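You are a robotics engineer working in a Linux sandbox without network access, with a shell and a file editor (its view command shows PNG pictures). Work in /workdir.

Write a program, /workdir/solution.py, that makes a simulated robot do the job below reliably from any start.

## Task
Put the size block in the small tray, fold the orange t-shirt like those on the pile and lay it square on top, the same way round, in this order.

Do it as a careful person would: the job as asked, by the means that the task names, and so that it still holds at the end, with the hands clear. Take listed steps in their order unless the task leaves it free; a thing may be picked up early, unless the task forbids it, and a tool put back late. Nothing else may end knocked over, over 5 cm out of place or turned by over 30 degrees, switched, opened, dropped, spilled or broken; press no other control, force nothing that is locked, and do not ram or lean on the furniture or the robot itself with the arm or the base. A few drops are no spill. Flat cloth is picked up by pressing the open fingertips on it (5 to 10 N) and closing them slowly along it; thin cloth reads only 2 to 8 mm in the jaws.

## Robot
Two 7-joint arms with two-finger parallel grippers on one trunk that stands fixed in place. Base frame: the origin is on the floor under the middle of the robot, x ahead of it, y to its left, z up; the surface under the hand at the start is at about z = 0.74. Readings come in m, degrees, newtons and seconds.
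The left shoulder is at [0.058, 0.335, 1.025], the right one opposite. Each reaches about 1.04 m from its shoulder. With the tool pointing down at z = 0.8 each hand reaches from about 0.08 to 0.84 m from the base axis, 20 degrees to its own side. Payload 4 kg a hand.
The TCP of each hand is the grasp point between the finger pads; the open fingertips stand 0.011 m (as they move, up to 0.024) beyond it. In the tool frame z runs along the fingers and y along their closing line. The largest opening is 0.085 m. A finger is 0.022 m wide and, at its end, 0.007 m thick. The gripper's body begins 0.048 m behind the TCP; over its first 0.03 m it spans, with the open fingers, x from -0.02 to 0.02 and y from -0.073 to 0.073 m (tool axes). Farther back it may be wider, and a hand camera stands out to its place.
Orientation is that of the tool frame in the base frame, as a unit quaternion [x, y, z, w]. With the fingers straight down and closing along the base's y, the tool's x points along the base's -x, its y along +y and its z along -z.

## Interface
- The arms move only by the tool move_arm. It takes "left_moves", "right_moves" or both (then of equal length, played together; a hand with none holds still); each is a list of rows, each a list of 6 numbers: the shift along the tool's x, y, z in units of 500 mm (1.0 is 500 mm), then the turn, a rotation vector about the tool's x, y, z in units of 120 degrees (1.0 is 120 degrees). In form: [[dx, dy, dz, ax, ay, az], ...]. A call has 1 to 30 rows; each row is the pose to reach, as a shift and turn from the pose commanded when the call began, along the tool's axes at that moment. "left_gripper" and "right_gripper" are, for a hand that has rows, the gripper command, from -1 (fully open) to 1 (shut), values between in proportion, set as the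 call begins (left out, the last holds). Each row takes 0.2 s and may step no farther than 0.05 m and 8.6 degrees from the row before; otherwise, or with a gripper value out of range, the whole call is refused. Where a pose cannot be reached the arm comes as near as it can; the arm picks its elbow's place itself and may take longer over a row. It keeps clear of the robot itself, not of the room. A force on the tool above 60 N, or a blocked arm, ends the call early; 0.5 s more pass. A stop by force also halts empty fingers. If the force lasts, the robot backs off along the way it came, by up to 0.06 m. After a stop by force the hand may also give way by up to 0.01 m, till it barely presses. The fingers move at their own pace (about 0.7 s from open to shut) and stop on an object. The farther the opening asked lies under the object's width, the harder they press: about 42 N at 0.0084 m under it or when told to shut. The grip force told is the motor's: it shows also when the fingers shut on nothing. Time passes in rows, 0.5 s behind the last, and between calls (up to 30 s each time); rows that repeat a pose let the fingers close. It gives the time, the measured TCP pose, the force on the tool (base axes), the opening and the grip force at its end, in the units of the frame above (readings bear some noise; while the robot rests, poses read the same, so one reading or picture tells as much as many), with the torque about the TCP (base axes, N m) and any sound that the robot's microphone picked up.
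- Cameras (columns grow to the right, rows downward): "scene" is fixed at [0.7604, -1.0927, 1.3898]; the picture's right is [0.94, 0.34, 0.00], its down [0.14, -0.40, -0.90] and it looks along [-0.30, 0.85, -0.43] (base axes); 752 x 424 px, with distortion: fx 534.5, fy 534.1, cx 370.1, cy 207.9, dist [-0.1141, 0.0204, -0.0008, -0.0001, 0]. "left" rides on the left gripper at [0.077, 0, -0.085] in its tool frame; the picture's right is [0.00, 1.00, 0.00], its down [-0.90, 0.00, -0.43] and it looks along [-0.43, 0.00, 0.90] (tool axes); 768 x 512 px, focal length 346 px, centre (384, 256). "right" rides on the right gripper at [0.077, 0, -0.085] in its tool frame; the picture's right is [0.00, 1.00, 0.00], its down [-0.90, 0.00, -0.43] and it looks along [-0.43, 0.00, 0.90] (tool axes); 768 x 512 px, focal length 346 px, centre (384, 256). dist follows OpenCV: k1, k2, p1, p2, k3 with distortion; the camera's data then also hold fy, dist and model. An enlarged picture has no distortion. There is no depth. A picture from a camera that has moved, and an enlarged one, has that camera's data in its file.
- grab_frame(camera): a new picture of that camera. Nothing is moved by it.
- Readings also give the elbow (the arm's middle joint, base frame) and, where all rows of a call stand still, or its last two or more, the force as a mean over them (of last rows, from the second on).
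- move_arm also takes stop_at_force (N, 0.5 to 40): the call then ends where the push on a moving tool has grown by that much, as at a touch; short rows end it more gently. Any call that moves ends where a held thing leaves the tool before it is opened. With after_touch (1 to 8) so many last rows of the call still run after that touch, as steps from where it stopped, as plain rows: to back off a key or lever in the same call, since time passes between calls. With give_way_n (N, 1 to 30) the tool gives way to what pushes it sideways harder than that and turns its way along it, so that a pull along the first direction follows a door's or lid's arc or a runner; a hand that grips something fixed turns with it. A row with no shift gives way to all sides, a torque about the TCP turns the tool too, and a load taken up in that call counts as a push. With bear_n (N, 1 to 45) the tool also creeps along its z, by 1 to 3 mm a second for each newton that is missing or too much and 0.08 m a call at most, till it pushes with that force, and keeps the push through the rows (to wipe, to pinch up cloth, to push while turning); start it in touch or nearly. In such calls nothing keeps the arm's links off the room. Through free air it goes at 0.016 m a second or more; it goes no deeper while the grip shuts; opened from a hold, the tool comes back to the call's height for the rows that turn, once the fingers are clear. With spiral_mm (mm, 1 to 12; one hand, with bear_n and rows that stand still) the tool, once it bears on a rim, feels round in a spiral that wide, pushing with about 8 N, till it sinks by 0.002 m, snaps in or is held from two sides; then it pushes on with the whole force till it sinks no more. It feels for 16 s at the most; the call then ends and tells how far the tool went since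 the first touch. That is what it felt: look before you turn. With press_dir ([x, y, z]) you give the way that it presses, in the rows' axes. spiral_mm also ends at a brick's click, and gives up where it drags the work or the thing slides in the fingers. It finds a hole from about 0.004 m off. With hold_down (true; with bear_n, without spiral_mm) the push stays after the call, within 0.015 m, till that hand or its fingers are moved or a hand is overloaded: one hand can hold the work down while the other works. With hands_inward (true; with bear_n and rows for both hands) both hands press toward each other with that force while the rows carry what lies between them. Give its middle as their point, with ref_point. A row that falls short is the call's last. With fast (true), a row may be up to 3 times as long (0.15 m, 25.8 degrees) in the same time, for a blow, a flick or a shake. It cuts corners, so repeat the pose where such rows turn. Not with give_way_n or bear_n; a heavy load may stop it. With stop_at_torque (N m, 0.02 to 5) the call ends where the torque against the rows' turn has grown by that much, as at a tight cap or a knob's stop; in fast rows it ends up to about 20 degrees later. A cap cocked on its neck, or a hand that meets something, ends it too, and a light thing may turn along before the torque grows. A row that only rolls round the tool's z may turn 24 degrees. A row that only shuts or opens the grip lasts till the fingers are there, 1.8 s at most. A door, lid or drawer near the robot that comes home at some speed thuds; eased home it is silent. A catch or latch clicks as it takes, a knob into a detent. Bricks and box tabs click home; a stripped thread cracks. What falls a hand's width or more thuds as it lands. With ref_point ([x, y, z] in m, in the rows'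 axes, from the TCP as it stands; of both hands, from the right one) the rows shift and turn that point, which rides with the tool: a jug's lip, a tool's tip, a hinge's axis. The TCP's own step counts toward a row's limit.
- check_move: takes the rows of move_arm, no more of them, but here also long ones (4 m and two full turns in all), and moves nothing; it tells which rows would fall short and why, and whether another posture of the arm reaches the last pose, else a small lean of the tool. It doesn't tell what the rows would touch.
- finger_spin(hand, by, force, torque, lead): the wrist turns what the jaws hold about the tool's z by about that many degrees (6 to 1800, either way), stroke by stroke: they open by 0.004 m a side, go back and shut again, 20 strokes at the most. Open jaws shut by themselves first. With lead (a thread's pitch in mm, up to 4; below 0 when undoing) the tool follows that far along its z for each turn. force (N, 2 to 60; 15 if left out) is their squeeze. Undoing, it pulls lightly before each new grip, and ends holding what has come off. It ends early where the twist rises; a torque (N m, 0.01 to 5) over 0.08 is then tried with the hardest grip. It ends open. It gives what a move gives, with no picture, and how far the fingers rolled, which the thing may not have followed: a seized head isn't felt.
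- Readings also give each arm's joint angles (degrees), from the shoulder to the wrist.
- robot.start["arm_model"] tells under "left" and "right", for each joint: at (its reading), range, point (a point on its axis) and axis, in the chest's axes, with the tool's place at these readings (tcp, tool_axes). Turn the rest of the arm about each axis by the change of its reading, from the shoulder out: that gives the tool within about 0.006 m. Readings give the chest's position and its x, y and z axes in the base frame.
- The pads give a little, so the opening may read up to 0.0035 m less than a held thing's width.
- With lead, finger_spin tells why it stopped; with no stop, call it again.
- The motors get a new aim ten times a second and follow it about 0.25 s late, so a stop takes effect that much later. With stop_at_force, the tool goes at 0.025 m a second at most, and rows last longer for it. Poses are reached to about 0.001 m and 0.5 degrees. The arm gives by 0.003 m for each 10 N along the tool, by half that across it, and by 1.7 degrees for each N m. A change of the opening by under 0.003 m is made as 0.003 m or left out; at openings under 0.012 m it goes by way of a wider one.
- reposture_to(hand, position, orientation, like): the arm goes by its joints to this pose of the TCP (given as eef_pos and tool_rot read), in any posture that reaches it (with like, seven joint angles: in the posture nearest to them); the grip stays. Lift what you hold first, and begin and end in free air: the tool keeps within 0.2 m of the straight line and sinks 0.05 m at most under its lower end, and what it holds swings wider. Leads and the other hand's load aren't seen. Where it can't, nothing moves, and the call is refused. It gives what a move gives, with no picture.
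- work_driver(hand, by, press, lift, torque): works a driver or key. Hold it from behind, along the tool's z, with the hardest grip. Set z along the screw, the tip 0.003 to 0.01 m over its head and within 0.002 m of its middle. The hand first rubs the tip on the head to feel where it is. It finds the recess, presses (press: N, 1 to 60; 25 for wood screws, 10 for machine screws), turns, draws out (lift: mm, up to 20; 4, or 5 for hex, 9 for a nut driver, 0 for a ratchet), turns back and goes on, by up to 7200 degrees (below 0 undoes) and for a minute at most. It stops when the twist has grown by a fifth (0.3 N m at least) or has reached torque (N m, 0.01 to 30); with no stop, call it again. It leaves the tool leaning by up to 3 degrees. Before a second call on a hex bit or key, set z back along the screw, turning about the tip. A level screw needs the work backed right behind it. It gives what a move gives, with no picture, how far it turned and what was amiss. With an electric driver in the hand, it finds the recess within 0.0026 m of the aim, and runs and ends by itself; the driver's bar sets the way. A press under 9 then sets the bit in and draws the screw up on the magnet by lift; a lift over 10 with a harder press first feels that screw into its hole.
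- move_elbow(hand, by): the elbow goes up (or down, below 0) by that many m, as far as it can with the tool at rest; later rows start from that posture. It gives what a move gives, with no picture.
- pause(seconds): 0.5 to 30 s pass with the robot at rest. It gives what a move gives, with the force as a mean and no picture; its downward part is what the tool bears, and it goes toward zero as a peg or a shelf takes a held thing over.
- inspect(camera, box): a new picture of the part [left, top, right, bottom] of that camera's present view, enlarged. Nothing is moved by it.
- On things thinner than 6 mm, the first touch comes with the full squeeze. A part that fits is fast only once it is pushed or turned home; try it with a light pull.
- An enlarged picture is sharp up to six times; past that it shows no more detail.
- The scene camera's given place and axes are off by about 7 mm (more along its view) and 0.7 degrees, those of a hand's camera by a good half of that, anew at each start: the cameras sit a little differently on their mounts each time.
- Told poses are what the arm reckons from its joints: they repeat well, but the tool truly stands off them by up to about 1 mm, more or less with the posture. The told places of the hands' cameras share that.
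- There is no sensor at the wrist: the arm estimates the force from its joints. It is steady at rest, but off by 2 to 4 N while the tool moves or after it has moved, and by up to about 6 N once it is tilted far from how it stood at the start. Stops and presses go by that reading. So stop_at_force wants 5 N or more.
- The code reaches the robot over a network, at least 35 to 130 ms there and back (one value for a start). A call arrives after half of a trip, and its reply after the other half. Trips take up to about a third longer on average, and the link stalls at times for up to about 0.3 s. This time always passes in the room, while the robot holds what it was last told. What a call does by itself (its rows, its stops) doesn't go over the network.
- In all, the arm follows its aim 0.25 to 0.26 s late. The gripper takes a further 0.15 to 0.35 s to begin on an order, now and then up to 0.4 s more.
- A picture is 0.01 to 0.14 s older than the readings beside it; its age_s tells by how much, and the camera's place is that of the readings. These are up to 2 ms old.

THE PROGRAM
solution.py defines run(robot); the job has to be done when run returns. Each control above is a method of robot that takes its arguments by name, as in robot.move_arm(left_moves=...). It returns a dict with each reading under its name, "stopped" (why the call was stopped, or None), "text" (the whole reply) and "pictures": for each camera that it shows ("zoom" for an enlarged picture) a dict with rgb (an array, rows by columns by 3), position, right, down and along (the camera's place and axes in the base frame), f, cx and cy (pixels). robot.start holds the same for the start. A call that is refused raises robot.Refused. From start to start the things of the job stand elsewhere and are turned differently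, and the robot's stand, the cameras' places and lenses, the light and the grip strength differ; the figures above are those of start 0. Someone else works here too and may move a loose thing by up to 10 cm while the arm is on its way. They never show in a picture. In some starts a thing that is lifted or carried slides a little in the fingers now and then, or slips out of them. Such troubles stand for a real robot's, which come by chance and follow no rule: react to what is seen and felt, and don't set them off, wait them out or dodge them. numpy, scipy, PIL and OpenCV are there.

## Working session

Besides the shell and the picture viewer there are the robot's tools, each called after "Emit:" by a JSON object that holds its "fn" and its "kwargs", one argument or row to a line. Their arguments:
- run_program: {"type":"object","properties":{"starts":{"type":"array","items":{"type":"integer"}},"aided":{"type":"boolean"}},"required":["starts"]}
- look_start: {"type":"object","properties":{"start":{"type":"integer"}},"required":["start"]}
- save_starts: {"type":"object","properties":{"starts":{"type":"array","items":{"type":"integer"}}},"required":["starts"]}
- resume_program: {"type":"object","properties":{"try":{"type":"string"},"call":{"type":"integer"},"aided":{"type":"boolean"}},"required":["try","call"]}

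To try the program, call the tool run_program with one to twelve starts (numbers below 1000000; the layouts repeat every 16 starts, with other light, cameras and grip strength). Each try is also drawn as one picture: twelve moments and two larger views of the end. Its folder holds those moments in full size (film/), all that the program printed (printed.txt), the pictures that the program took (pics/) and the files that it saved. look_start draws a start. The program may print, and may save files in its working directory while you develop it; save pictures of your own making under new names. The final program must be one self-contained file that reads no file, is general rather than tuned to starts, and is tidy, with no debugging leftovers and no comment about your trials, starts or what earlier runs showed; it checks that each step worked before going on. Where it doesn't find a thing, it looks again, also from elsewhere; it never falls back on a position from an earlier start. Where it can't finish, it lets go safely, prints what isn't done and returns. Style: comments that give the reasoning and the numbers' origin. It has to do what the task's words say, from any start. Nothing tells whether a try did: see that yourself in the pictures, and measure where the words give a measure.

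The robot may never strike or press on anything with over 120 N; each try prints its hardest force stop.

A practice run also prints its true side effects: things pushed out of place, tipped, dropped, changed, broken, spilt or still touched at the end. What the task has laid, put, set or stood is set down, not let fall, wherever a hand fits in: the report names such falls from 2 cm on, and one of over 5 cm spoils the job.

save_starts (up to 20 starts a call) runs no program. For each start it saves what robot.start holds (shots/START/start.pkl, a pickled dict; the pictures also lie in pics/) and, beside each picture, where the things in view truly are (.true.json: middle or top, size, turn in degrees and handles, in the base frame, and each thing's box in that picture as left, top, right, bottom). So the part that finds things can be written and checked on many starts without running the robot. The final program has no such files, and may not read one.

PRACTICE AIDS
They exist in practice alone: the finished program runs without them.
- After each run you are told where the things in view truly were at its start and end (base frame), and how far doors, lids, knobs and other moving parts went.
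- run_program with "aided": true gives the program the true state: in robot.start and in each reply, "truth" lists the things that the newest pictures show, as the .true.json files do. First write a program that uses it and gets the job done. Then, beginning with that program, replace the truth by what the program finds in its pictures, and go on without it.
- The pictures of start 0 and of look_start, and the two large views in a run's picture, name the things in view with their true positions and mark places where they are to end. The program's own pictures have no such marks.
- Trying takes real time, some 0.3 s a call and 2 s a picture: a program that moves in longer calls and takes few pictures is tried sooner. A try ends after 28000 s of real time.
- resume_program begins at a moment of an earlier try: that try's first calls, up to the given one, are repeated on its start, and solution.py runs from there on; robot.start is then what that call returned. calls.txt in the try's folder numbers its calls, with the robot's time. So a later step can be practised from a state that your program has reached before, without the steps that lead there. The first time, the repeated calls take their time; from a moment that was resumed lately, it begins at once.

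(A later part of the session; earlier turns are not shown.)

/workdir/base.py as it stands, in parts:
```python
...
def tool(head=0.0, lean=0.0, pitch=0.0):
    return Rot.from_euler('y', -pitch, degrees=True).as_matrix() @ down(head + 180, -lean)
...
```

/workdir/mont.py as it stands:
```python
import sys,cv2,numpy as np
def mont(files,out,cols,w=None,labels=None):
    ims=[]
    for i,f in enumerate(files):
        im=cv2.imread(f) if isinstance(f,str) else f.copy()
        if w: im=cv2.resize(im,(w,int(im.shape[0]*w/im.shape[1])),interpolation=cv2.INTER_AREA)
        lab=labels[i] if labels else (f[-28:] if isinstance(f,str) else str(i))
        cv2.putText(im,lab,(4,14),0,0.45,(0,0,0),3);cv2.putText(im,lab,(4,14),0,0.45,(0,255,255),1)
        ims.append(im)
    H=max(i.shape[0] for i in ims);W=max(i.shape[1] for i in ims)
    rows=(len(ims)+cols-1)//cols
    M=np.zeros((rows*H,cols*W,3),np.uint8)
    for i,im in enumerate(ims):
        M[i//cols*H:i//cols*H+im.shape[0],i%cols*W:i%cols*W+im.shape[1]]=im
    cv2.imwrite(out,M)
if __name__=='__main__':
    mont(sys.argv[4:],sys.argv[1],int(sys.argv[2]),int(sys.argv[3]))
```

```bash
cd /workdir && cat > space.py <<'E'
import numpy as np,json,glob,cv2
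NEAR=[.345,.35,.26,.19,.30,.33,.30,.40,.25,.25,.25,.355,.40,.27,.39,.29]
def things(s):
    T={}
    for f in glob.glob(f'/workdir/shots/{s}/pics/*.true.json'):
        d=json.load(open(f))['things']
        for t in d:
            k=t['name']
            if 'centre' not in t: continue
            if k.startswith('folded'):
                if k in T and T[k]['centre'][2]>t['centre'][2]: continue
            T[k]=t
    return T
def rect(t):
    a=np.radians(t['yaw']); R=np.array([[np.cos(a),-np.sin(a)],[np.sin(a),np.cos(a)]])
    return np.array(t['centre'][:2])+np.array([[1,1],[1,-1],[-1,-1],[-1,1]])*np.array(t['size'][:2])/2@R.T
H=np.array([(0.06,0),(0.154,0.05),(0.27,0.14),(0.203,0.225),(0.175,0.2),(0.18,0.48)])
SH=np.vstack([H,(H*[-1,1])[::-1]])-[0,0.24]
def dense(P,d=0.015):
    return np.vstack([np.linspace(a,b,max(2,int(np.linalg.norm(b-a)/d)),endpoint=False) for a,b in zip(P,np.roll(P,-1,0))])
if __name__=='__main__':
    from mont import mont
    ims=[]
    res=0.005
    px=lambda P:np.round(np.stack([(0.8-P[...,1])/res,(1.1-P[...,0])/res],-1)).astype(int)
    for s in range(16):
        T=things(s); m=np.full((220,340),255,np.uint8)
        for k in('small tray','folded orange t-shirt'): cv2.fillPoly(m,[px(rect(T[k]))],0)
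        D=cv2.distanceTransform(m,cv2.DIST_L2,5)*res-cv2.distanceTransform(255-m,cv2.DIST_L2,5)*res
        im=cv2.cvtColor(m,8)
        cv2.rectangle(im,tuple(px(np.array([NEAR[s],0.8]))),tuple(px(np.array([NEAR[s]+.62,-0.9]))),(100,100,100))
        out=[]
        for th in range(0,360,30):
            best=(-1,)
            for t in (th-10,th,th+10):
                a=np.radians(t); c=np.array([np.cos(a),np.sin(a)]); l=np.array([-c[1],c[0]])
                P=dense(SH); Q=P[:,:1]*l-P[:,1:]*c
                X,Y=np.meshgrid(np.arange(NEAR[s]+0.2,NEAR[s]+0.42,0.01),np.arange(-0.3,0.2,0.01))
                C=np.stack([X.ravel(),Y.ravel()],-1); W=C[:,None]+Q
                p=px(W); cl=D[p[...,1].clip(0,219),p[...,0].clip(0,339)].min(1)
                cl=np.minimum(cl,np.minimum(W[...,0].min(1)-NEAR[s]+0.03,NEAR[s]+0.62-W[...,0].max(1)))
                i=cl.argmax()
                if cl[i]>best[0]: best=(cl[i],t,C[i],Q)
            out.append(best[0])
            if th in(180,90):
                cv2.polylines(im,[px(best[2]+best[3])],True,(0,0,255) if th==180 else (255,0,0))
        print(s,' '.join('%4.0f'%(1000*o) for o in out))
        cv2.circle(im,tuple(px(np.array([0.058,0.335]))),3,(0,150,0),-1);cv2.circle(im,tuple(px(np.array([0.058,-0.335]))),3,(0,150,0),-1)
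        ims.append(im)
    mont(ims,'v/a.png',4,440)
E
python space.py
```

```text
0   31   37   15   15    9   25   22   27   31   21   19   14
1   80   54   51   47   43   52   32   52   39   47   52   40
2   43   50   35   27   28   35   32   40   52   44   29   32
3   80   54   52   57   52   54   80   54   52   57   52   54
4   40   40   26   25   26   31   38   36   27   40   43   22
5   80   54   52   57   52   54   80   54   52   57   51   54
6   53   54   21   37   40   29   53   51   18   46   49   16Traceback (most recent call last):
  File "/workdir/space.py", line 28, in <module>
    for k in('small tray','folded orange t-shirt'): cv2.fillPoly(m,[px(rect(T[k]))],0)
                                                                            ~^^^
KeyError: 'folded orange t-shirt'
```

View /workdir/v/a.png

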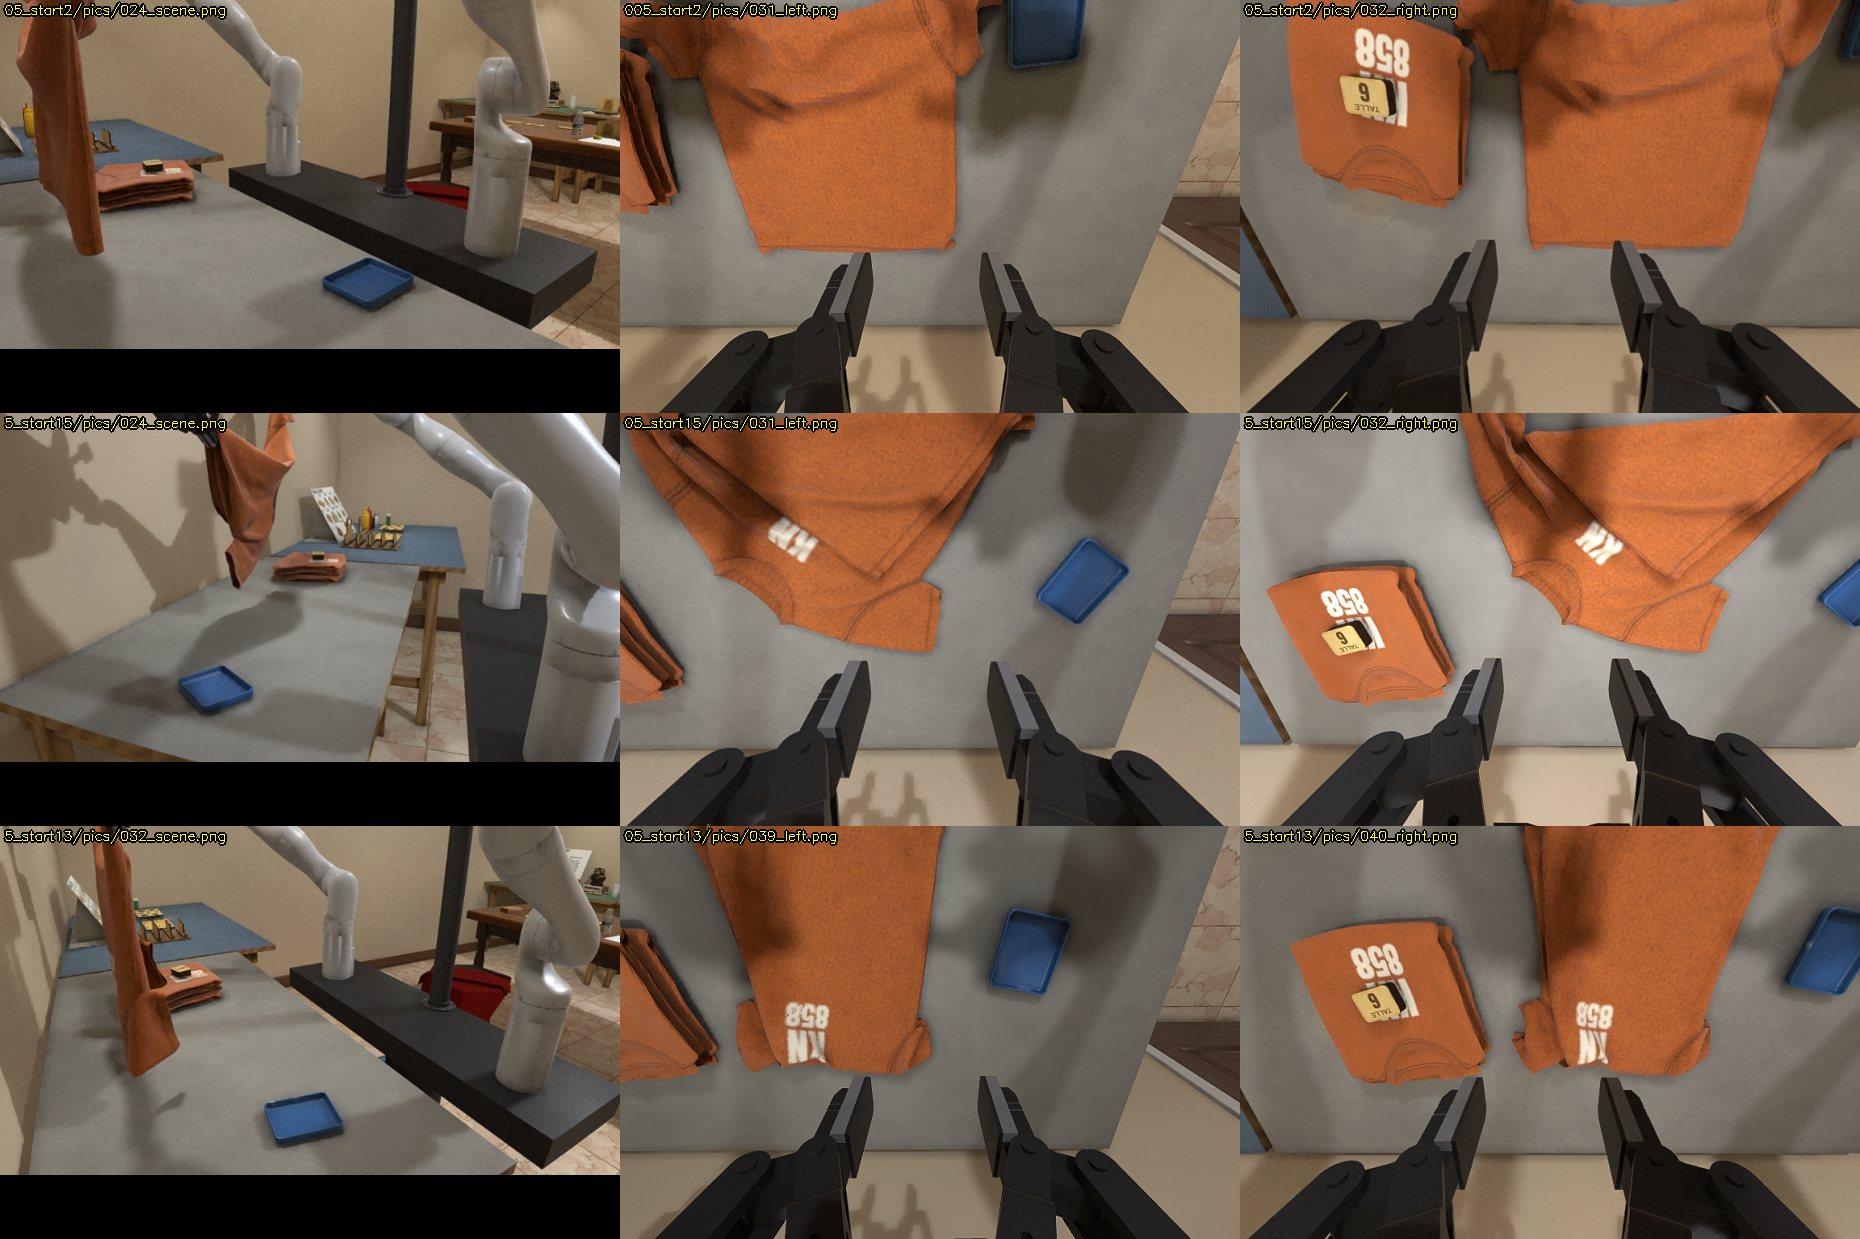

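```bash
cd /workdir && python - <<'E'
exec(open('space.py').read().split("if __name__")[0])
for s in range(16):
    T=things(s); print(s,{k[:8]:(np.round(v['centre'][:2],2).tolist(),v.get('yaw')) for k,v in T.items()})
E
ls runs/006_start7/ runs/006_start7/pics; grep -l folded runs/*_start7/pics/*.json runs/*_start7/*.txt | head
```

```text
0 {'size blo': ([0.55, -0.36], -60.0), 'orange t': ([0.63, -0.03], None), 'folded o': ([0.57, -0.35], -68.0), 'small tr': ([0.45, 0.26], -38.0)}
1 {'size blo': ([0.52, -0.32], -107.0), 'orange t': ([0.62, 0.05], None), 'folded o': ([0.55, -0.32], -115.0), 'small tr': ([0.51, 0.41], 18.0)}
2 {'size blo': ([0.43, -0.33], -96.0), 'orange t': ([0.48, 0.12], None), 'small tr': ([0.33, 0.3], 6.0), 'folded o': ([0.46, -0.33], -104.0)}
3 {'size blo': ([0.5, -0.57], -58.0), 'orange t': ([0.49, -0.07], None), 'small tr': ([0.44, 0.11], -14.0), 'folded o': ([0.52, -0.55], -66.0)}
4 {'size blo': ([0.53, -0.34], -69.0), 'orange t': ([0.49, 0.04], None), 'small tr': ([0.57, 0.35], 17.0), 'folded o': ([0.56, -0.33], -77.0)}
5 {'size blo': ([0.57, -0.51], -88.0), 'orange t': ([0.67, -0.15], None), 'folded o': ([0.6, -0.51], -96.0), 'small tr': ([0.68, 0.17], -1.0)}
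6 {'size blo': ([0.57, -0.32], -66.0), 'orange t': ([0.48, -0.01], None), 'folded o': ([0.59, -0.31], -74.0), 'small tr': ([0.5, 0.35], 20.0)}
7 {'size blo': ([0.66, -0.44], -85.0), 'orange t': ([0.59, -0.0], None), 'small tr': ([0.5, 0.17], 16.0)}
8 {'size blo': ([0.46, -0.42], -98.0), 'orange t': ([0.5, -0.07], None), 'folded o': ([0.49, -0.42], -105.0), 'small tr': ([0.4, 0.26], 2.0)}
9 {'size blo': ([0.52, -0.54], -72.0), 'orange t': ([0.43, -0.18], None), 'folded o': ([0.54, -0.53], -80.0), 'small tr': ([0.36, 0.07], 23.0)}
10 {'size blo': ([0.57, -0.42], -97.0), 'orange t': ([0.5, -0.06], None), 'small tr': ([0.48, 0.22], 27.0), 'folded o': ([0.59, -0.42], -105.0)}
11 {'size blo': ([0.56, -0.34], -88.0), 'orange t': ([0.54, -0.09], None), 'folded o': ([0.59, -0.34], -96.0), 'small tr': ([0.6, 0.32], 30.0)}
12 {'size blo': ([0.59, -0.41], -106.0), 'orange t': ([0.71, -0.08], None), 'folded o': ([0.62, -0.42], -114.0), 'small tr': ([0.61, 0.24], 5.0)}
13 {'size blo': ([0.53, -0.4], -74.0), 'orange t': ([0.53, -0.01], None), 'small tr': ([0.48, 0.23], -11.0), 'folded o': ([0.56, -0.39], -81.0)}
14 {'size blo': ([0.69, -0.39], -67.0), 'orange t': ([0.67, -0.12], None), 'small tr': ([0.59, 0.21], 7.0)}
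15 {'size blo': ([0.63, -0.48], -74.0), 'orange t': ([0.58, -0.05], None), 'small tr': ([0.57, 0.3], -32.0), 'folded o': ([0.65, -0.48], -82.0)}
runs/006_start7/:
calls.txt
film
film.png
log.txt
pics
printed.txt
solution.py

runs/006_start7/pics:
000_left.json
000_left.png
000_right.json
000_right.png
000_scene.json
000_scene.png
003_left.json
003_left.png
004_right.json
004_right.png
006_left.json
006_left.png
007_right.json
007_right.png
009_left.json
009_left.png
010_right.json
010_right.png
011_zoom.json
011_zoom.png
013_right.json
013_right.png
017_scene.json
017_scene.png
runs/006_start7/log.txt
```

```bash
cd /workdir && sed -i "s/^    return T$/    if 'folded orange t-shirt' not in T:\n        b=T['size block']; y=b['yaw']-8; a=np.radians(y+90); T['folded orange t-shirt']=dict(centre=[b['centre'][0]+0.025*np.cos(a),b['centre'][1]+0.025*np.sin(a),0.792],size=[0.215,0.244,0.021],yaw=y)\n    return T/" space.py && python space.py
```

```text
0   31   37   15   15    9   25   22   27   31   21   19   14
1   80   54   51   47   43   52   32   52   39   47   52   40
2   43   50   35   27   28   35   32   40   52   44   29   32
3   80   54   52   57   52   54   80   54   52   57   52   54
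4   40   40   26   25   26   31   38   36   27   40   43   22
5   80   54   52   57   52   54   80   54   52   57   51   54
6   53   54   21   37   40   29   53   51   18   46   49   16
7   43   42   19   20   19   29   30   30   39   27   21   18
8   63   51   29   31   29   42   40   48   39   32   39   22
9   36   43   19   14   21   36   36   36   27   15   29   21
10   80   54   49   57   52   54   80   54   39   57   52   54
11   41   15   51   54   48   50   28   25   26   51   52   42
12   70   40   39   50   44   54   70   51   22   57   52   53
13   80   47   44   50   52   54   80   54   31   55   52   54
14   80   54   39   43   44   54   80   54   29   57   52   53
15   63   44   52   57   51   38   72   54   51   57   52   54
```

View /workdir/v/a.png

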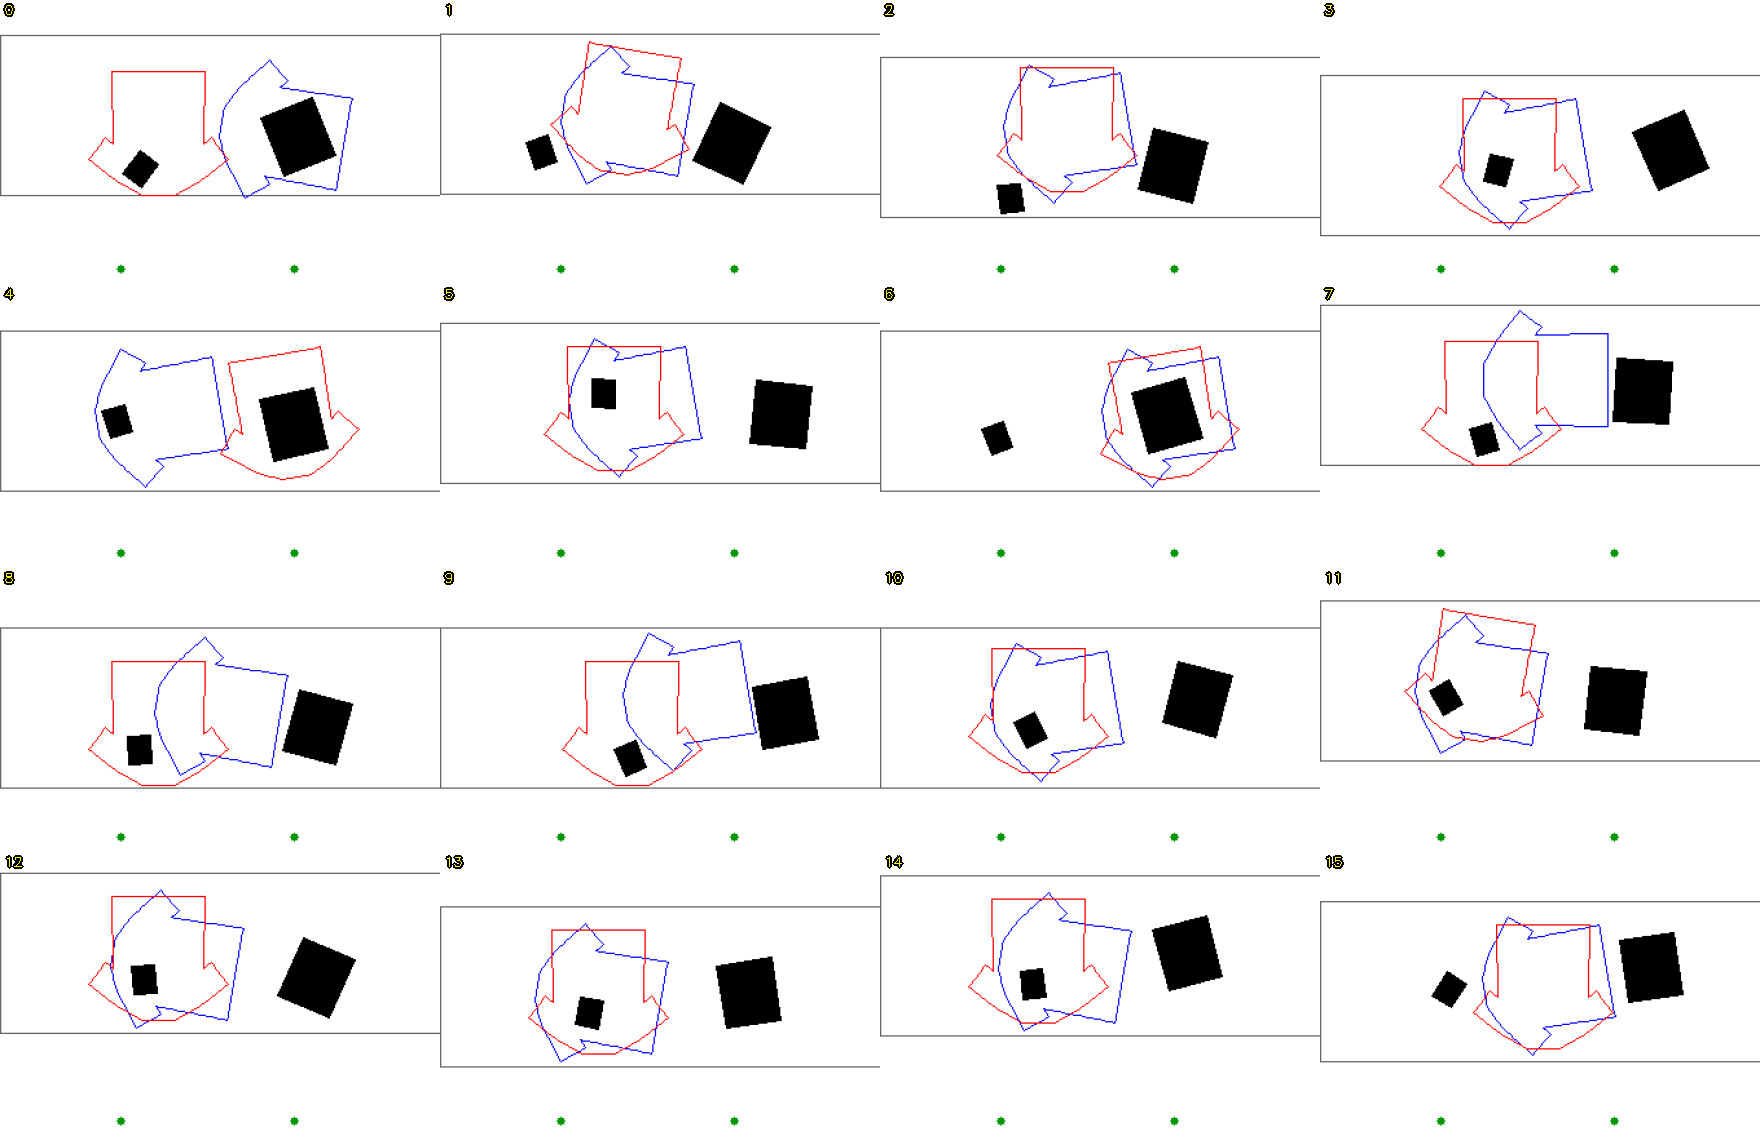

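```bash
cd /workdir && sed -i "s/P=dense(SH); Q=/P=np.vstack([dense(SH),dense(SH*0.7,0.04),dense(SH*0.4,0.04)]); Q=/; s/px(best\[2\]+best\[3\])/px(best[2]+best[3][:len(dense(SH))])/" space.py && python space.py
```

```text
0   31   37   14   11    9   21   21    0   31   21    9   14
1   80   54   51   47   43   52   32   52   39   47   52   40
2   43   50   35   27   28   35   32   40   52   44   29   32
3   29   25   14   14    9   20   33   15   10   11   14   13
4   40   15   -5   11    5   10   29   16   -5   10    5   10
5   30   15    7   20    5   25   36   10   14   25    5   22
6   43   37   -8   10    5   10   11   16    8    5   10   -5
7   43   42   19   20   11   23   20   16   39   27   18   18
8   63   51   29   31   22   33   20   48   39   32   33   20
9   33   43    9   14    9   11   14   -5   26   15   10   10
10   43   22   -7    5   -1   11   20   10    5    7    7   -8
11   41   15   -5   10   -5   10    7   18    7    7   11   -6
12   51   24   18   10   10   22   -0   32   18   20   16   10
13   33   27  -10   -7  -11   -7    0   -5   -5    1   -5  -16
14   23   27  -11   -9  -11   -5   -5   -7  -10   -5   -1  -11
15   63   44   36   57   46   34   72   54   51   57   51   54
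```

View /workdir/v/a.png

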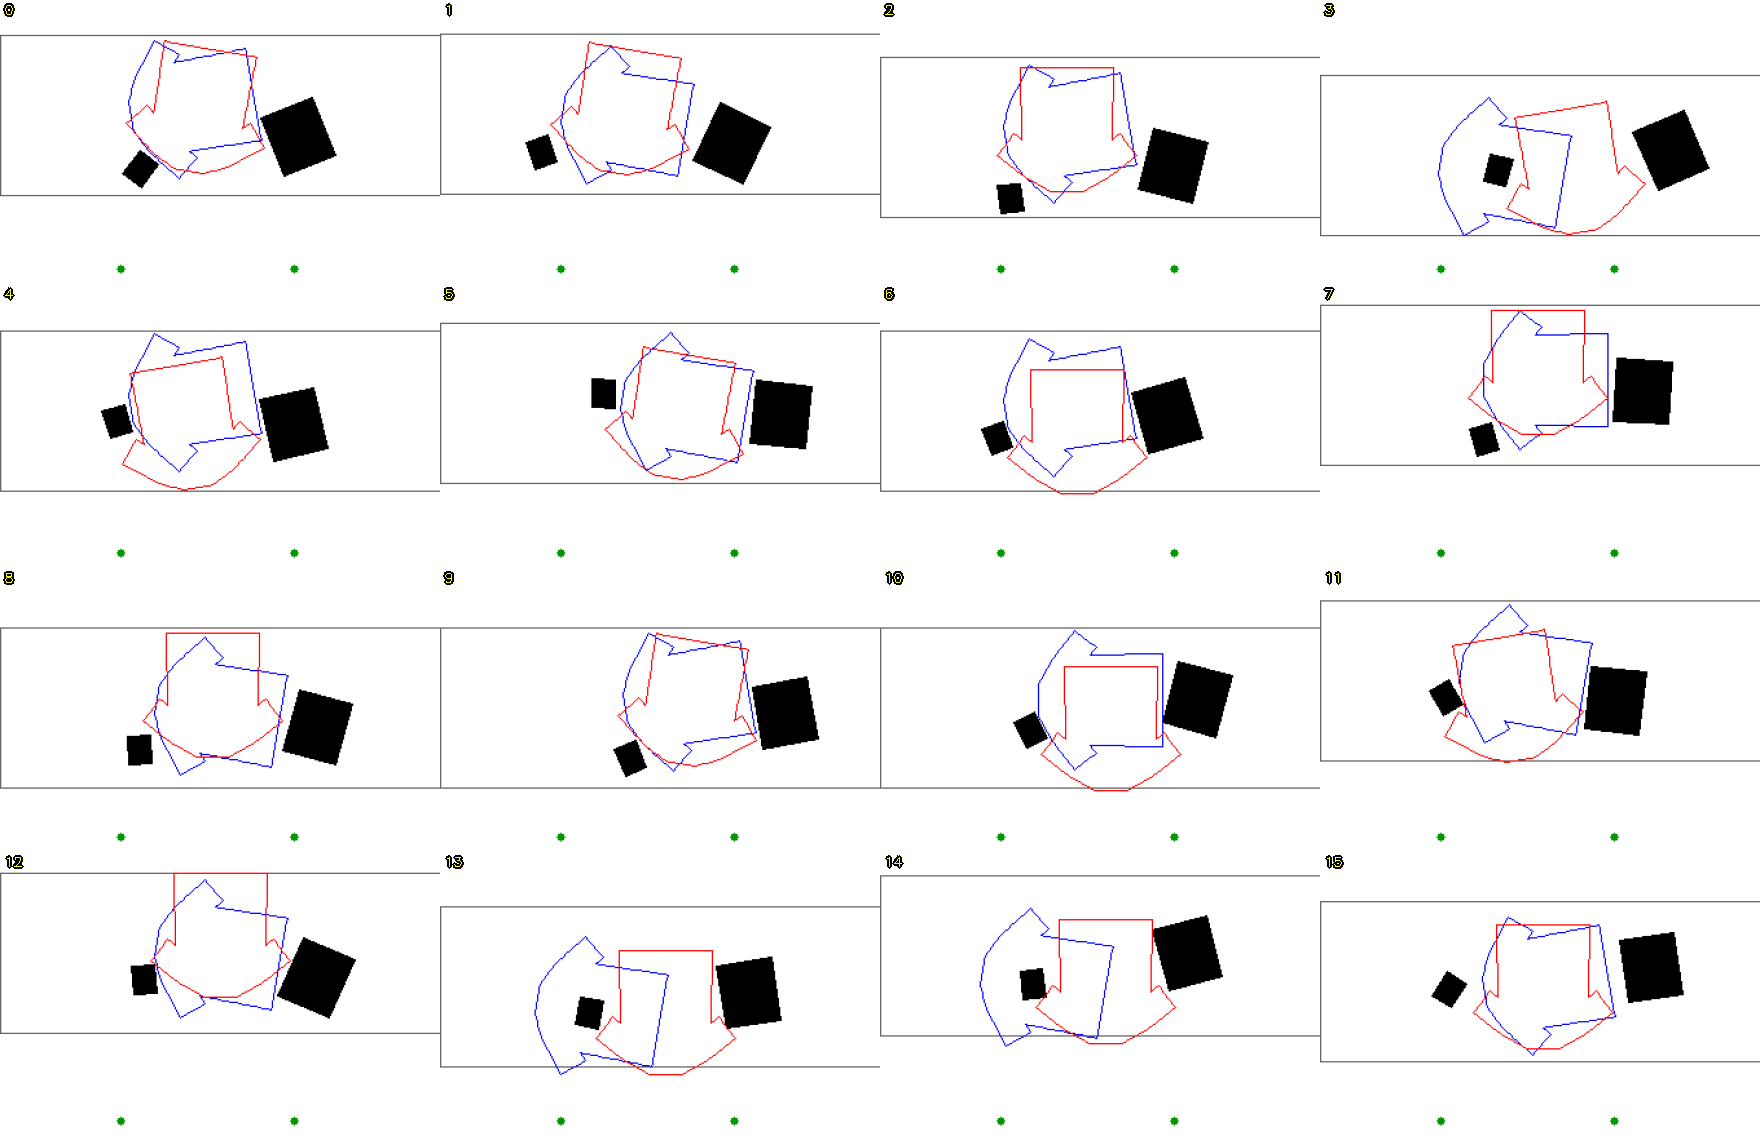

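```bash
cd /workdir && grep -E "^(far|short|back)" runs/006_start5/log.txt | cut -c1-260; grep -A22 "^short" runs/006_start5/log.txt | cut -c1-400 | head -30; tail -c 1500 runs/005_start2/printed.txt; tail -3 runs/005_start2/calls.txt
```

```text
far clock 17.1 wall 25 stop None ('l', [0.7113, -0.4302, 0.8634], [0.3, 0.4, 0.5], 0.0) ('r', [0.4375, -0.3359, 1.0971], [0.7, -1.0, 0.2], 0.0852)
short clock 18.9 wall 29 stop None ('l', [0.7206, -0.4417, 0.866], [0.6, 0.5, 0.9], 0.0) ('r', [0.4375, -0.3358, 1.0971], [0.9, -0.8, 0.1], 0.0852)
back clock 23.3 wall 34 stop None ('l', [0.6009, 0.0002, 0.9818], [-0.4, 0.2, 1.0], 0.0) ('r', [0.4375, -0.3358, 1.0972], [0.5, 0.2, 0.5], 0.0852)
short clock 18.9 wall 29 stop None ('l', [0.7206, -0.4417, 0.866], [0.6, 0.5, 0.9], 0.0) ('r', [0.4375, -0.3358, 1.0971], [0.9, -0.8, 0.1], 0.0852)
clock: 18.9
left_eef_pos: [0.7206, -0.4417, 0.866]
left_tool_rot: [0.763, -0.352, 0.492, 0.226]
left_force: [0.6, 0.5, 0.9]
left_moment: [0.19, 0.19, -0.13]
left_width: 0.0
left_gripper_force: 19.1
left_joint angles: [48.5, 92.7, -67.7, 3.5, 74.1, 20.5, -6.6]
left_elbow: [0.346, 0.0209, 1.011]
left hand out of reach, approached as far as the arm can: row 1 (row 1: joint 4 at its end (1 is at the shoulder); short by 0.016 m and 0.0 degrees)
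right_eef_pos: [0.4375, -0.3358, 1.0971]
right_tool_rot: [0.492, 0.871, 0.006, 0.005]
right_force: [0.9, -0.8, 0.1]
right_moment: [0.09, 0.27, -0.12]
right_width: 0.0852
right_gripper_force: 0.0
right_joint angles: [47.3, 54.3, 124.2, 89.6, -50.3, 117.3, -175.4]
right_elbow: [0.305, -0.0869, 1.2661]
left joints allow a turn about the tool's z of: [180.0, -170.0]
chest position: [-0.0001, 0.0, 1.0248]
chest axes: [[1.0, 0.0, 0.0], [0.0, 1.0, 0.0], [0.0, 0.0, 1.0]]
back clock 23.3 wall 34 stop None ('l', [0.6009, 0.0002, 0.9818], [-0.4, 0.2, 1.0], 0.0) ('r', [0.4375, -0.3358, 1.0972], [0.5, 0.2, 0.5], 0.0852)
...........................................................................................................................................................................................................................................................................................................................................................................................................................................................................................................................................................................................................................................................................................................................................................................................................................................................................................................................................................................................................................................................................................................................................................................................................................................................................................................................................................................................................................................................................................................................................................
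27 43.7 s grab_frame
28 43.8 s inspect
29 43.9 s inspect
```

```bash
mkdir -p /workdir/parts && cd /workdir && cat > parts/10_motion.py <<'E'
import cv2
import numpy as np
from scipy import ndimage, optimize
from scipy.spatial.transform import Rotation

HANDS = ('left', 'right')
SIDE = {'left': 1.0, 'right': -1.0}
OTHER = {'left': 'right', 'right': 'left'}
UP = np.array([0.0, 0.0, 1.0])
TABLE = 0.74
SHOULDER = {h: np.array([0.058, 0.335 * SIDE[h], 1.025]) for h in HANDS}
UPPER_ARM, FOREARM, WRIST = 0.421, 0.3145, 0.3095
REACH = 0.705
CAMERA = np.array([0.077, 0.0, -0.085])
POSTURE = {'left': [-25, 10, -45, 85, 15, 75, -25], 'right': [-40, 10, -45, 80, 10, 80, -10]}


class Trouble(Exception):
    """A step that cannot be done."""


def unit(v):
    return np.asarray(v, float) / max(np.linalg.norm(v), 1e-9)


def way(angle):
    return np.array([np.cos(np.radians(angle)), np.sin(np.radians(angle))])


def bearing(v):
    return float(np.degrees(np.arctan2(v[1], v[0])))


def wrap(angle, period=360.0):
    return (angle + period / 2) % period - period / 2


def across(v):
    return np.array([-v[1], v[0]])


def at(xy, height):
    return np.array([xy[0], xy[1], TABLE + height])


def frame(head=0.0, lean=0.0):
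    return Rotation.from_euler('ZY', [head, -lean], degrees=True).as_matrix() @ np.diag([1.0, -1.0, -1.0])


def strain(hand, p, R):
    """Above 0 where the wrist would be too far from the shoulder or bent too sharply."""
    arm = p - WRIST * R[:, 2] - SHOULDER[hand]
    span = np.linalg.norm(arm)
    along = arm / span
    lift = unit(UP - along[2] * along)
    sag = np.arccos(np.clip((span ** 2 + FOREARM ** 2 - UPPER_ARM ** 2) / (2 * span * FOREARM), -1, 1))
    forearm = along * np.cos(sag) - lift * np.sin(sag)
    bend = np.arccos(np.clip(forearm @ R[:, 2], -1, 1))
    return max(span - REACH, 0.3 * (bend - np.radians(100)))


def eased(hand, p, R):
    """R, tipped away from the shoulder as far as the arm needs to get to p."""
    if strain(hand, p, R) <= 0:
        return R
    goal = unit(p - SHOULDER[hand])
    turn = unit(np.cross(R[:, 2], goal)) * np.arccos(np.clip(R[:, 2] @ goal, -1, 1))
    low, high = 0.0, 0.85
    for _ in range(9):
        mid = (low + high) / 2
        low, high = (mid, high) if strain(hand, p, Rotation.from_rotvec(turn * mid).as_matrix() @ R) > 0 else (low, mid)
    return Rotation.from_rotvec(turn * high).as_matrix() @ R


def apart(A, B):
    return np.degrees(np.arccos(np.clip((np.sum(A * B) - 1) / 2, -1, 1)))


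class Arms:
    def __init__(self, robot):
        self.robot = robot
        self.state = robot.start

    def pos(self, hand):
        return np.array(self.state[hand + '_eef_pos'], float)

    def rot(self, hand):
        return Rotation.from_quat(self.state[hand + '_tool_rot']).as_matrix()

    def width(self, hand):
        return self.state[hand + '_width']

    def play(self, rows, jaws=None, **options):
        for hand, poses in rows.items():
            p0, R0 = self.pos(hand), self.rot(hand)
            options[hand + '_moves'] = [
                np.r_[R0.T @ (p - p0) / 0.5, Rotation.from_matrix(R0.T @ R).as_rotvec(degrees=True) / 120].tolist()
                for p, R in poses]
            if jaws and hand in jaws:
                options[hand + '_gripper'] = float(np.clip(1 - 2 * jaws[hand] / 0.085, -1, 1))
        self.state = self.robot.move_arm(**options)
        trace(self, 'move %d rows' % len(poses))
        return not self.state['stopped'] and 'short by' not in self.state['text']

    def move(self, paths, speed=0.5, jaws=None, rest=0, soft=False, **options):
        """paths: {hand: [(p, R), ...]}"""
        now = {h: (self.pos(h), self.rot(h)) for h in paths}
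        fine = {h: [now[h]] for h in paths}
        for i in range(len(next(iter(paths.values())))):
            goal = {h: (now[h][0] if paths[h][i][0] is None else np.asarray(paths[h][i][0], float),
                        now[h][1] if paths[h][i][1] is None else paths[h][i][1]) for h in paths}
            n = 1 + int(max(max(np.linalg.norm(goal[h][0] - now[h][0]) / 0.006, apart(goal[h][1], now[h][1]) / 1.5) for h in paths))
            share = np.arange(1, n + 1)[:, None] / n
            for h in paths:
                turn = Rotation.from_matrix(now[h][1].T @ goal[h][1]).as_rotvec()
                fine[h] += [(p, eased(h, p, R)) for p, R in zip(now[h][0] + share * (goal[h][0] - now[h][0]),
                                                                now[h][1] @ Rotation.from_rotvec(share * turn).as_matrix())]
            now = goal
        fast = speed > 0.22
        step, swing = 0.2 * speed, 20.0 if fast else 6.5
        cost = np.cumsum(np.max([[0.0] + [max(np.linalg.norm(b[0] - a[0]) / step, apart(a[1], b[1]) / swing)
                                          for a, b in zip(f, f[1:])] for f in fine.values()], axis=0))
        n = max(1, int(np.ceil(cost[-1] * (1.35 if soft else 1))))
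        share = np.arange(1, n + 1) / n
        if soft:
            share = share - 0.35 * np.sin(2 * np.pi * share) / (2 * np.pi) * 1.0
        picks = [int(np.abs(cost - c).argmin()) for c in share[:-1] * cost[-1]] + [-1] * (1 + rest)
        if fast:
            options['fast'] = True
        for first in range(0, len(picks), 30):
            if not self.play({h: [fine[h][k] for k in picks[first:first + 30]] for h in paths}, jaws, **options):
                return False
        return True

    def hold(self, hands, rows=1, jaws=None, **options):
        for hand in hands:
            options[hand + '_moves'] = [[0.0] * 6] * rows
            if jaws is not None:
                options[hand + '_gripper'] = float(np.clip(1 - 2 * jaws / 0.085, -1, 1))
        self.state = self.robot.move_arm(**options)
        trace(self, 'hold %s' % jaws)

    def look(self, camera):
        self.state = self.robot.grab_frame(camera=camera)
        return self.state['pictures'][camera]
E
cat > parts/00_trace.py <<'E'
import time as _time, sys as _sys
_T0=_time.time(); _LOG=[]
def log(*a):
    if not _LOG: _LOG.append(open('log.txt','w'))
    print(*a,file=_LOG[0],flush=True)
def trace(A,tag):
    s=A.state
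    extra=[l for l in s['text'].split('\n') if 'short' in l or 'sound' in l or 'heard' in l or 'left the' in l]
    log('   %5.1f w%4.0f %s'%(s['clock'],_time.time()-_T0,tag),s['stopped'] or '',*['%s %s F%s w%.4f'%(h[0],[round(x,3) for x in s[h+'_eef_pos']],s[h+'_force'][2],s[h+'_width']) for h in ('left','right')],*extra)
def truth(A,name='orange t-shirt'):
    for t in A.state.get('truth',[]):
        if t['name']==name: return t
E
cat > parts/x1.py <<'E'
def run(robot):
    A=Arms(robot)
    log(robot.start.keys()); log(robot.start['text'])
    R=frame(0,20)
    for h in HANDS:
        p=np.array([0.52,0.15*SIDE[h],1.33])-R@CAMERA
        try:
            A.state=robot.reposture_to(hand=h,position=p.tolist(),orientation=Rotation.from_matrix(R).as_quat().tolist(),like=POSTURE[h]); trace(A,'repost')
        except robot.Refused as e: log('refused',e)
    log(A.state['text'])
    A.hold(HANDS,jaws=0.085)
    A.look('left'); A.look('right'); log(truth(A))
    print('wall',_T0,_time.time())
E
cat parts/00_trace.py parts/10_motion.py parts/x1.py > solution.py; python -c "
exec(open('solution.py').read())
from base import tool
print(np.abs(tool(30,20)-frame(30,20)).max())
for p in [(0.5,0.3,0.765),(0.8,0.3,0.765),(0.9,0,0.765),(0.8,-0.35,0.83),(0.8,0.2,1.25),(0.5,0.2,1.25),(0.3,0.2,1.25)]:
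    print(p,np.round(eased('left',np.array(p),frame())[:,2],2))
"
```

```text
3.3306690738754696e-16
(0.5, 0.3, 0.765) [ 0.  0. -1.]
(0.8, 0.3, 0.765) [ 0.13 -0.01 -0.99]
(0.9, 0, 0.765) [ 0.61 -0.24 -0.76]
(0.8, -0.35, 0.83) [ 0.68 -0.63 -0.39]
(0.8, 0.2, 1.25) [ 0.68 -0.12 -0.73]
(0.5, 0.2, 1.25) [ 0.21 -0.06 -0.98]
(0.3, 0.2, 1.25) [ 0.17 -0.1  -0.98]
```

Emit:
{"fn": "resume_program", "kwargs": {
  "try": "005_start2",
  "call": 25,
  "aided": true
}}

```text
start 2: the program ran to its end; ended at 66 s after 5 calls; force stops 0; side effects: none; picture: runs/007_start2/film.png
truly, at the start (base frame, m): size block middle [0.434, -0.326, 0.811], turned -96.0 degrees; tee dish top [0.333, 0.297, 0.744], turned 6.0 degrees; orange t-shirt middle [0.477, 0.123, 0.773], its own corners (two of the hem, then the upper outer ends) [[0.442, 0.085, 0.775], [0.438, 0.109, 0.741], [0.493, 0.16, 0.741], [0.476, 0.003, 0.751]], the middle of its top edge [0.537, 0.103, 0.742], 18% lying open; small tray middle [0.333, 0.297, 0.748], turned 6.0 degrees; folded orange t-shirt middle [0.46, -0.329, 0.792], turned -104.0 degrees; folded orange t-shirt middle [0.46, -0.344, 0.771], turned -103.0 degrees; folded orange t-shirt middle [0.467, -0.337, 0.75], turned -105.0 degrees
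truly, at the end (base frame, m): size block middle [0.434, -0.326, 0.811], turned -96.0 degrees; tee dish top [0.333, 0.297, 0.744], turned 6.0 degrees; orange t-shirt middle [0.456, 0.015, 0.747], its own corners (two of the hem, then the upper outer ends) [[0.672, 0.201, 0.743], [0.688, -0.146, 0.746], [0.335, -0.227, 0.741], [0.311, 0.241, 0.748]], the middle of its top edge [0.418, 0.021, 0.742], 74% lying open
wall 1798377086.4375658 1798377407.94966
```

Emit:
{"fn": "resume_program", "kwargs": {
  "try": "005_start15",
  "call": 25,
  "aided": true
}}

```text
start 15: the program ran to its end; ended at 63 s after 5 calls; force stops 0; side effects: none; picture: runs/008_start15/film.png
truly, at the start (base frame, m): size block middle [0.629, -0.484, 0.811], turned -74.0 degrees; tee dish top [0.568, 0.302, 0.744], turned -32.0 degrees; orange t-shirt middle [0.584, -0.053, 0.773], its own corners (two of the hem, then the upper outer ends) [[0.544, -0.085, 0.775], [0.543, -0.06, 0.741], [0.606, -0.018, 0.741], [0.563, -0.171, 0.751]], the middle of its top edge [0.64, -0.082, 0.742], 18% lying open; small tray middle [0.568, 0.302, 0.748], turned -32.0 degrees; folded orange t-shirt middle [0.654, -0.477, 0.792], turned -82.0 degrees; folded orange t-shirt middle [0.66, -0.477, 0.771], turned -81.0 degrees; folded orange t-shirt middle [0.665, -0.471, 0.75], turned -83.0 degrees
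truly, at the end (base frame, m): size block middle [0.629, -0.484, 0.811], turned -74.0 degrees; tee dish top [0.568, 0.302, 0.744], turned -32.0 degrees; orange t-shirt middle [0.467, -0.058, 0.746], its own corners (two of the hem, then the upper outer ends) [[0.365, 0.2, 0.742], [0.559, -0.001, 0.756], [0.331, -0.31, 0.742], [0.69, 0.067, 0.746]], the middle of its top edge [0.587, -0.2, 0.742], 64% lying open
wall 1798377468.0190694 1798377749.6004105
```

```bash
cd /workdir; ls runs | tail -3
```

```text
006_start9
007_start2
008_start15
```

```bash
cd /workdir; cat runs/007_start2/log.txt | cut -c1-250 | grep -v "^left_\|^right_\|^chest" ; grep "joint" runs/007_start2/log.txt; ls runs/007_start2/pics; python mont.py v/a.png 2 768 $(ls runs/007_start2/pics/*png | tail -2) $(ls runs/008_start15/pics/*png | tail -2)
```

```text
dict_keys(['stopped', 'text', 'clock', 'left_eef_pos', 'left_tool_rot', 'left_force', 'left_moment', 'left_width', 'left_gripper_force', 'left_joint angles', 'left_elbow', 'right_eef_pos', 'right_tool_rot', 'right_force', 'right_moment', 'right_width
taken
    54.2 w 307 repost  l [0.477, 0.151, 1.223] F-2.2 w0.0508 r [0.479, -0.109, 1.081] F2.1 w0.0495
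    64.5 w 317 repost  l [0.477, 0.15, 1.223] F-2.5 w0.0508 r [0.476, -0.15, 1.224] F0.5 w0.0495
clock: 64.5
    65.8 w 319 hold 0.085  l [0.477, 0.15, 1.223] F-2.4 w0.0851 r [0.476, -0.15, 1.224] F1.9 w0.0851
{'name': 'orange t-shirt', 'centre': [0.456, 0.015, 0.747], 'corners': [[0.311, 0.241, 0.748], [0.332, -0.228, 0.748], [0.688, -0.146, 0.746], [0.679, 0.195, 0.748]], 'top_z': 0.781, 'own_corners': [[0.672, 0.201, 0.743], [0.688, -0.146, 0.746], [0.3
dict_keys(['stopped', 'text', 'clock', 'left_eef_pos', 'left_tool_rot', 'left_force', 'left_moment', 'left_width', 'left_gripper_force', 'left_joint angles', 'left_elbow', 'right_eef_pos', 'right_tool_rot', 'right_force', 'right_moment', 'right_width', 'right_gripper_force', 'right_joint angles', 'right_elbow', 'chest position', 'chest axes', 'taken', 'truth', 'pictures', 'arm_model'])
left_joint angles: [-11.1, 13.1, -56.0, 68.1, 24.5, 89.1, -40.0]
right_joint angles: [-10.6, 12.9, -55.1, 67.9, 24.0, 89.2, -39.2]
033_left.json
033_left.png
039_left.json
039_left.png
040_right.json
040_right.png
```

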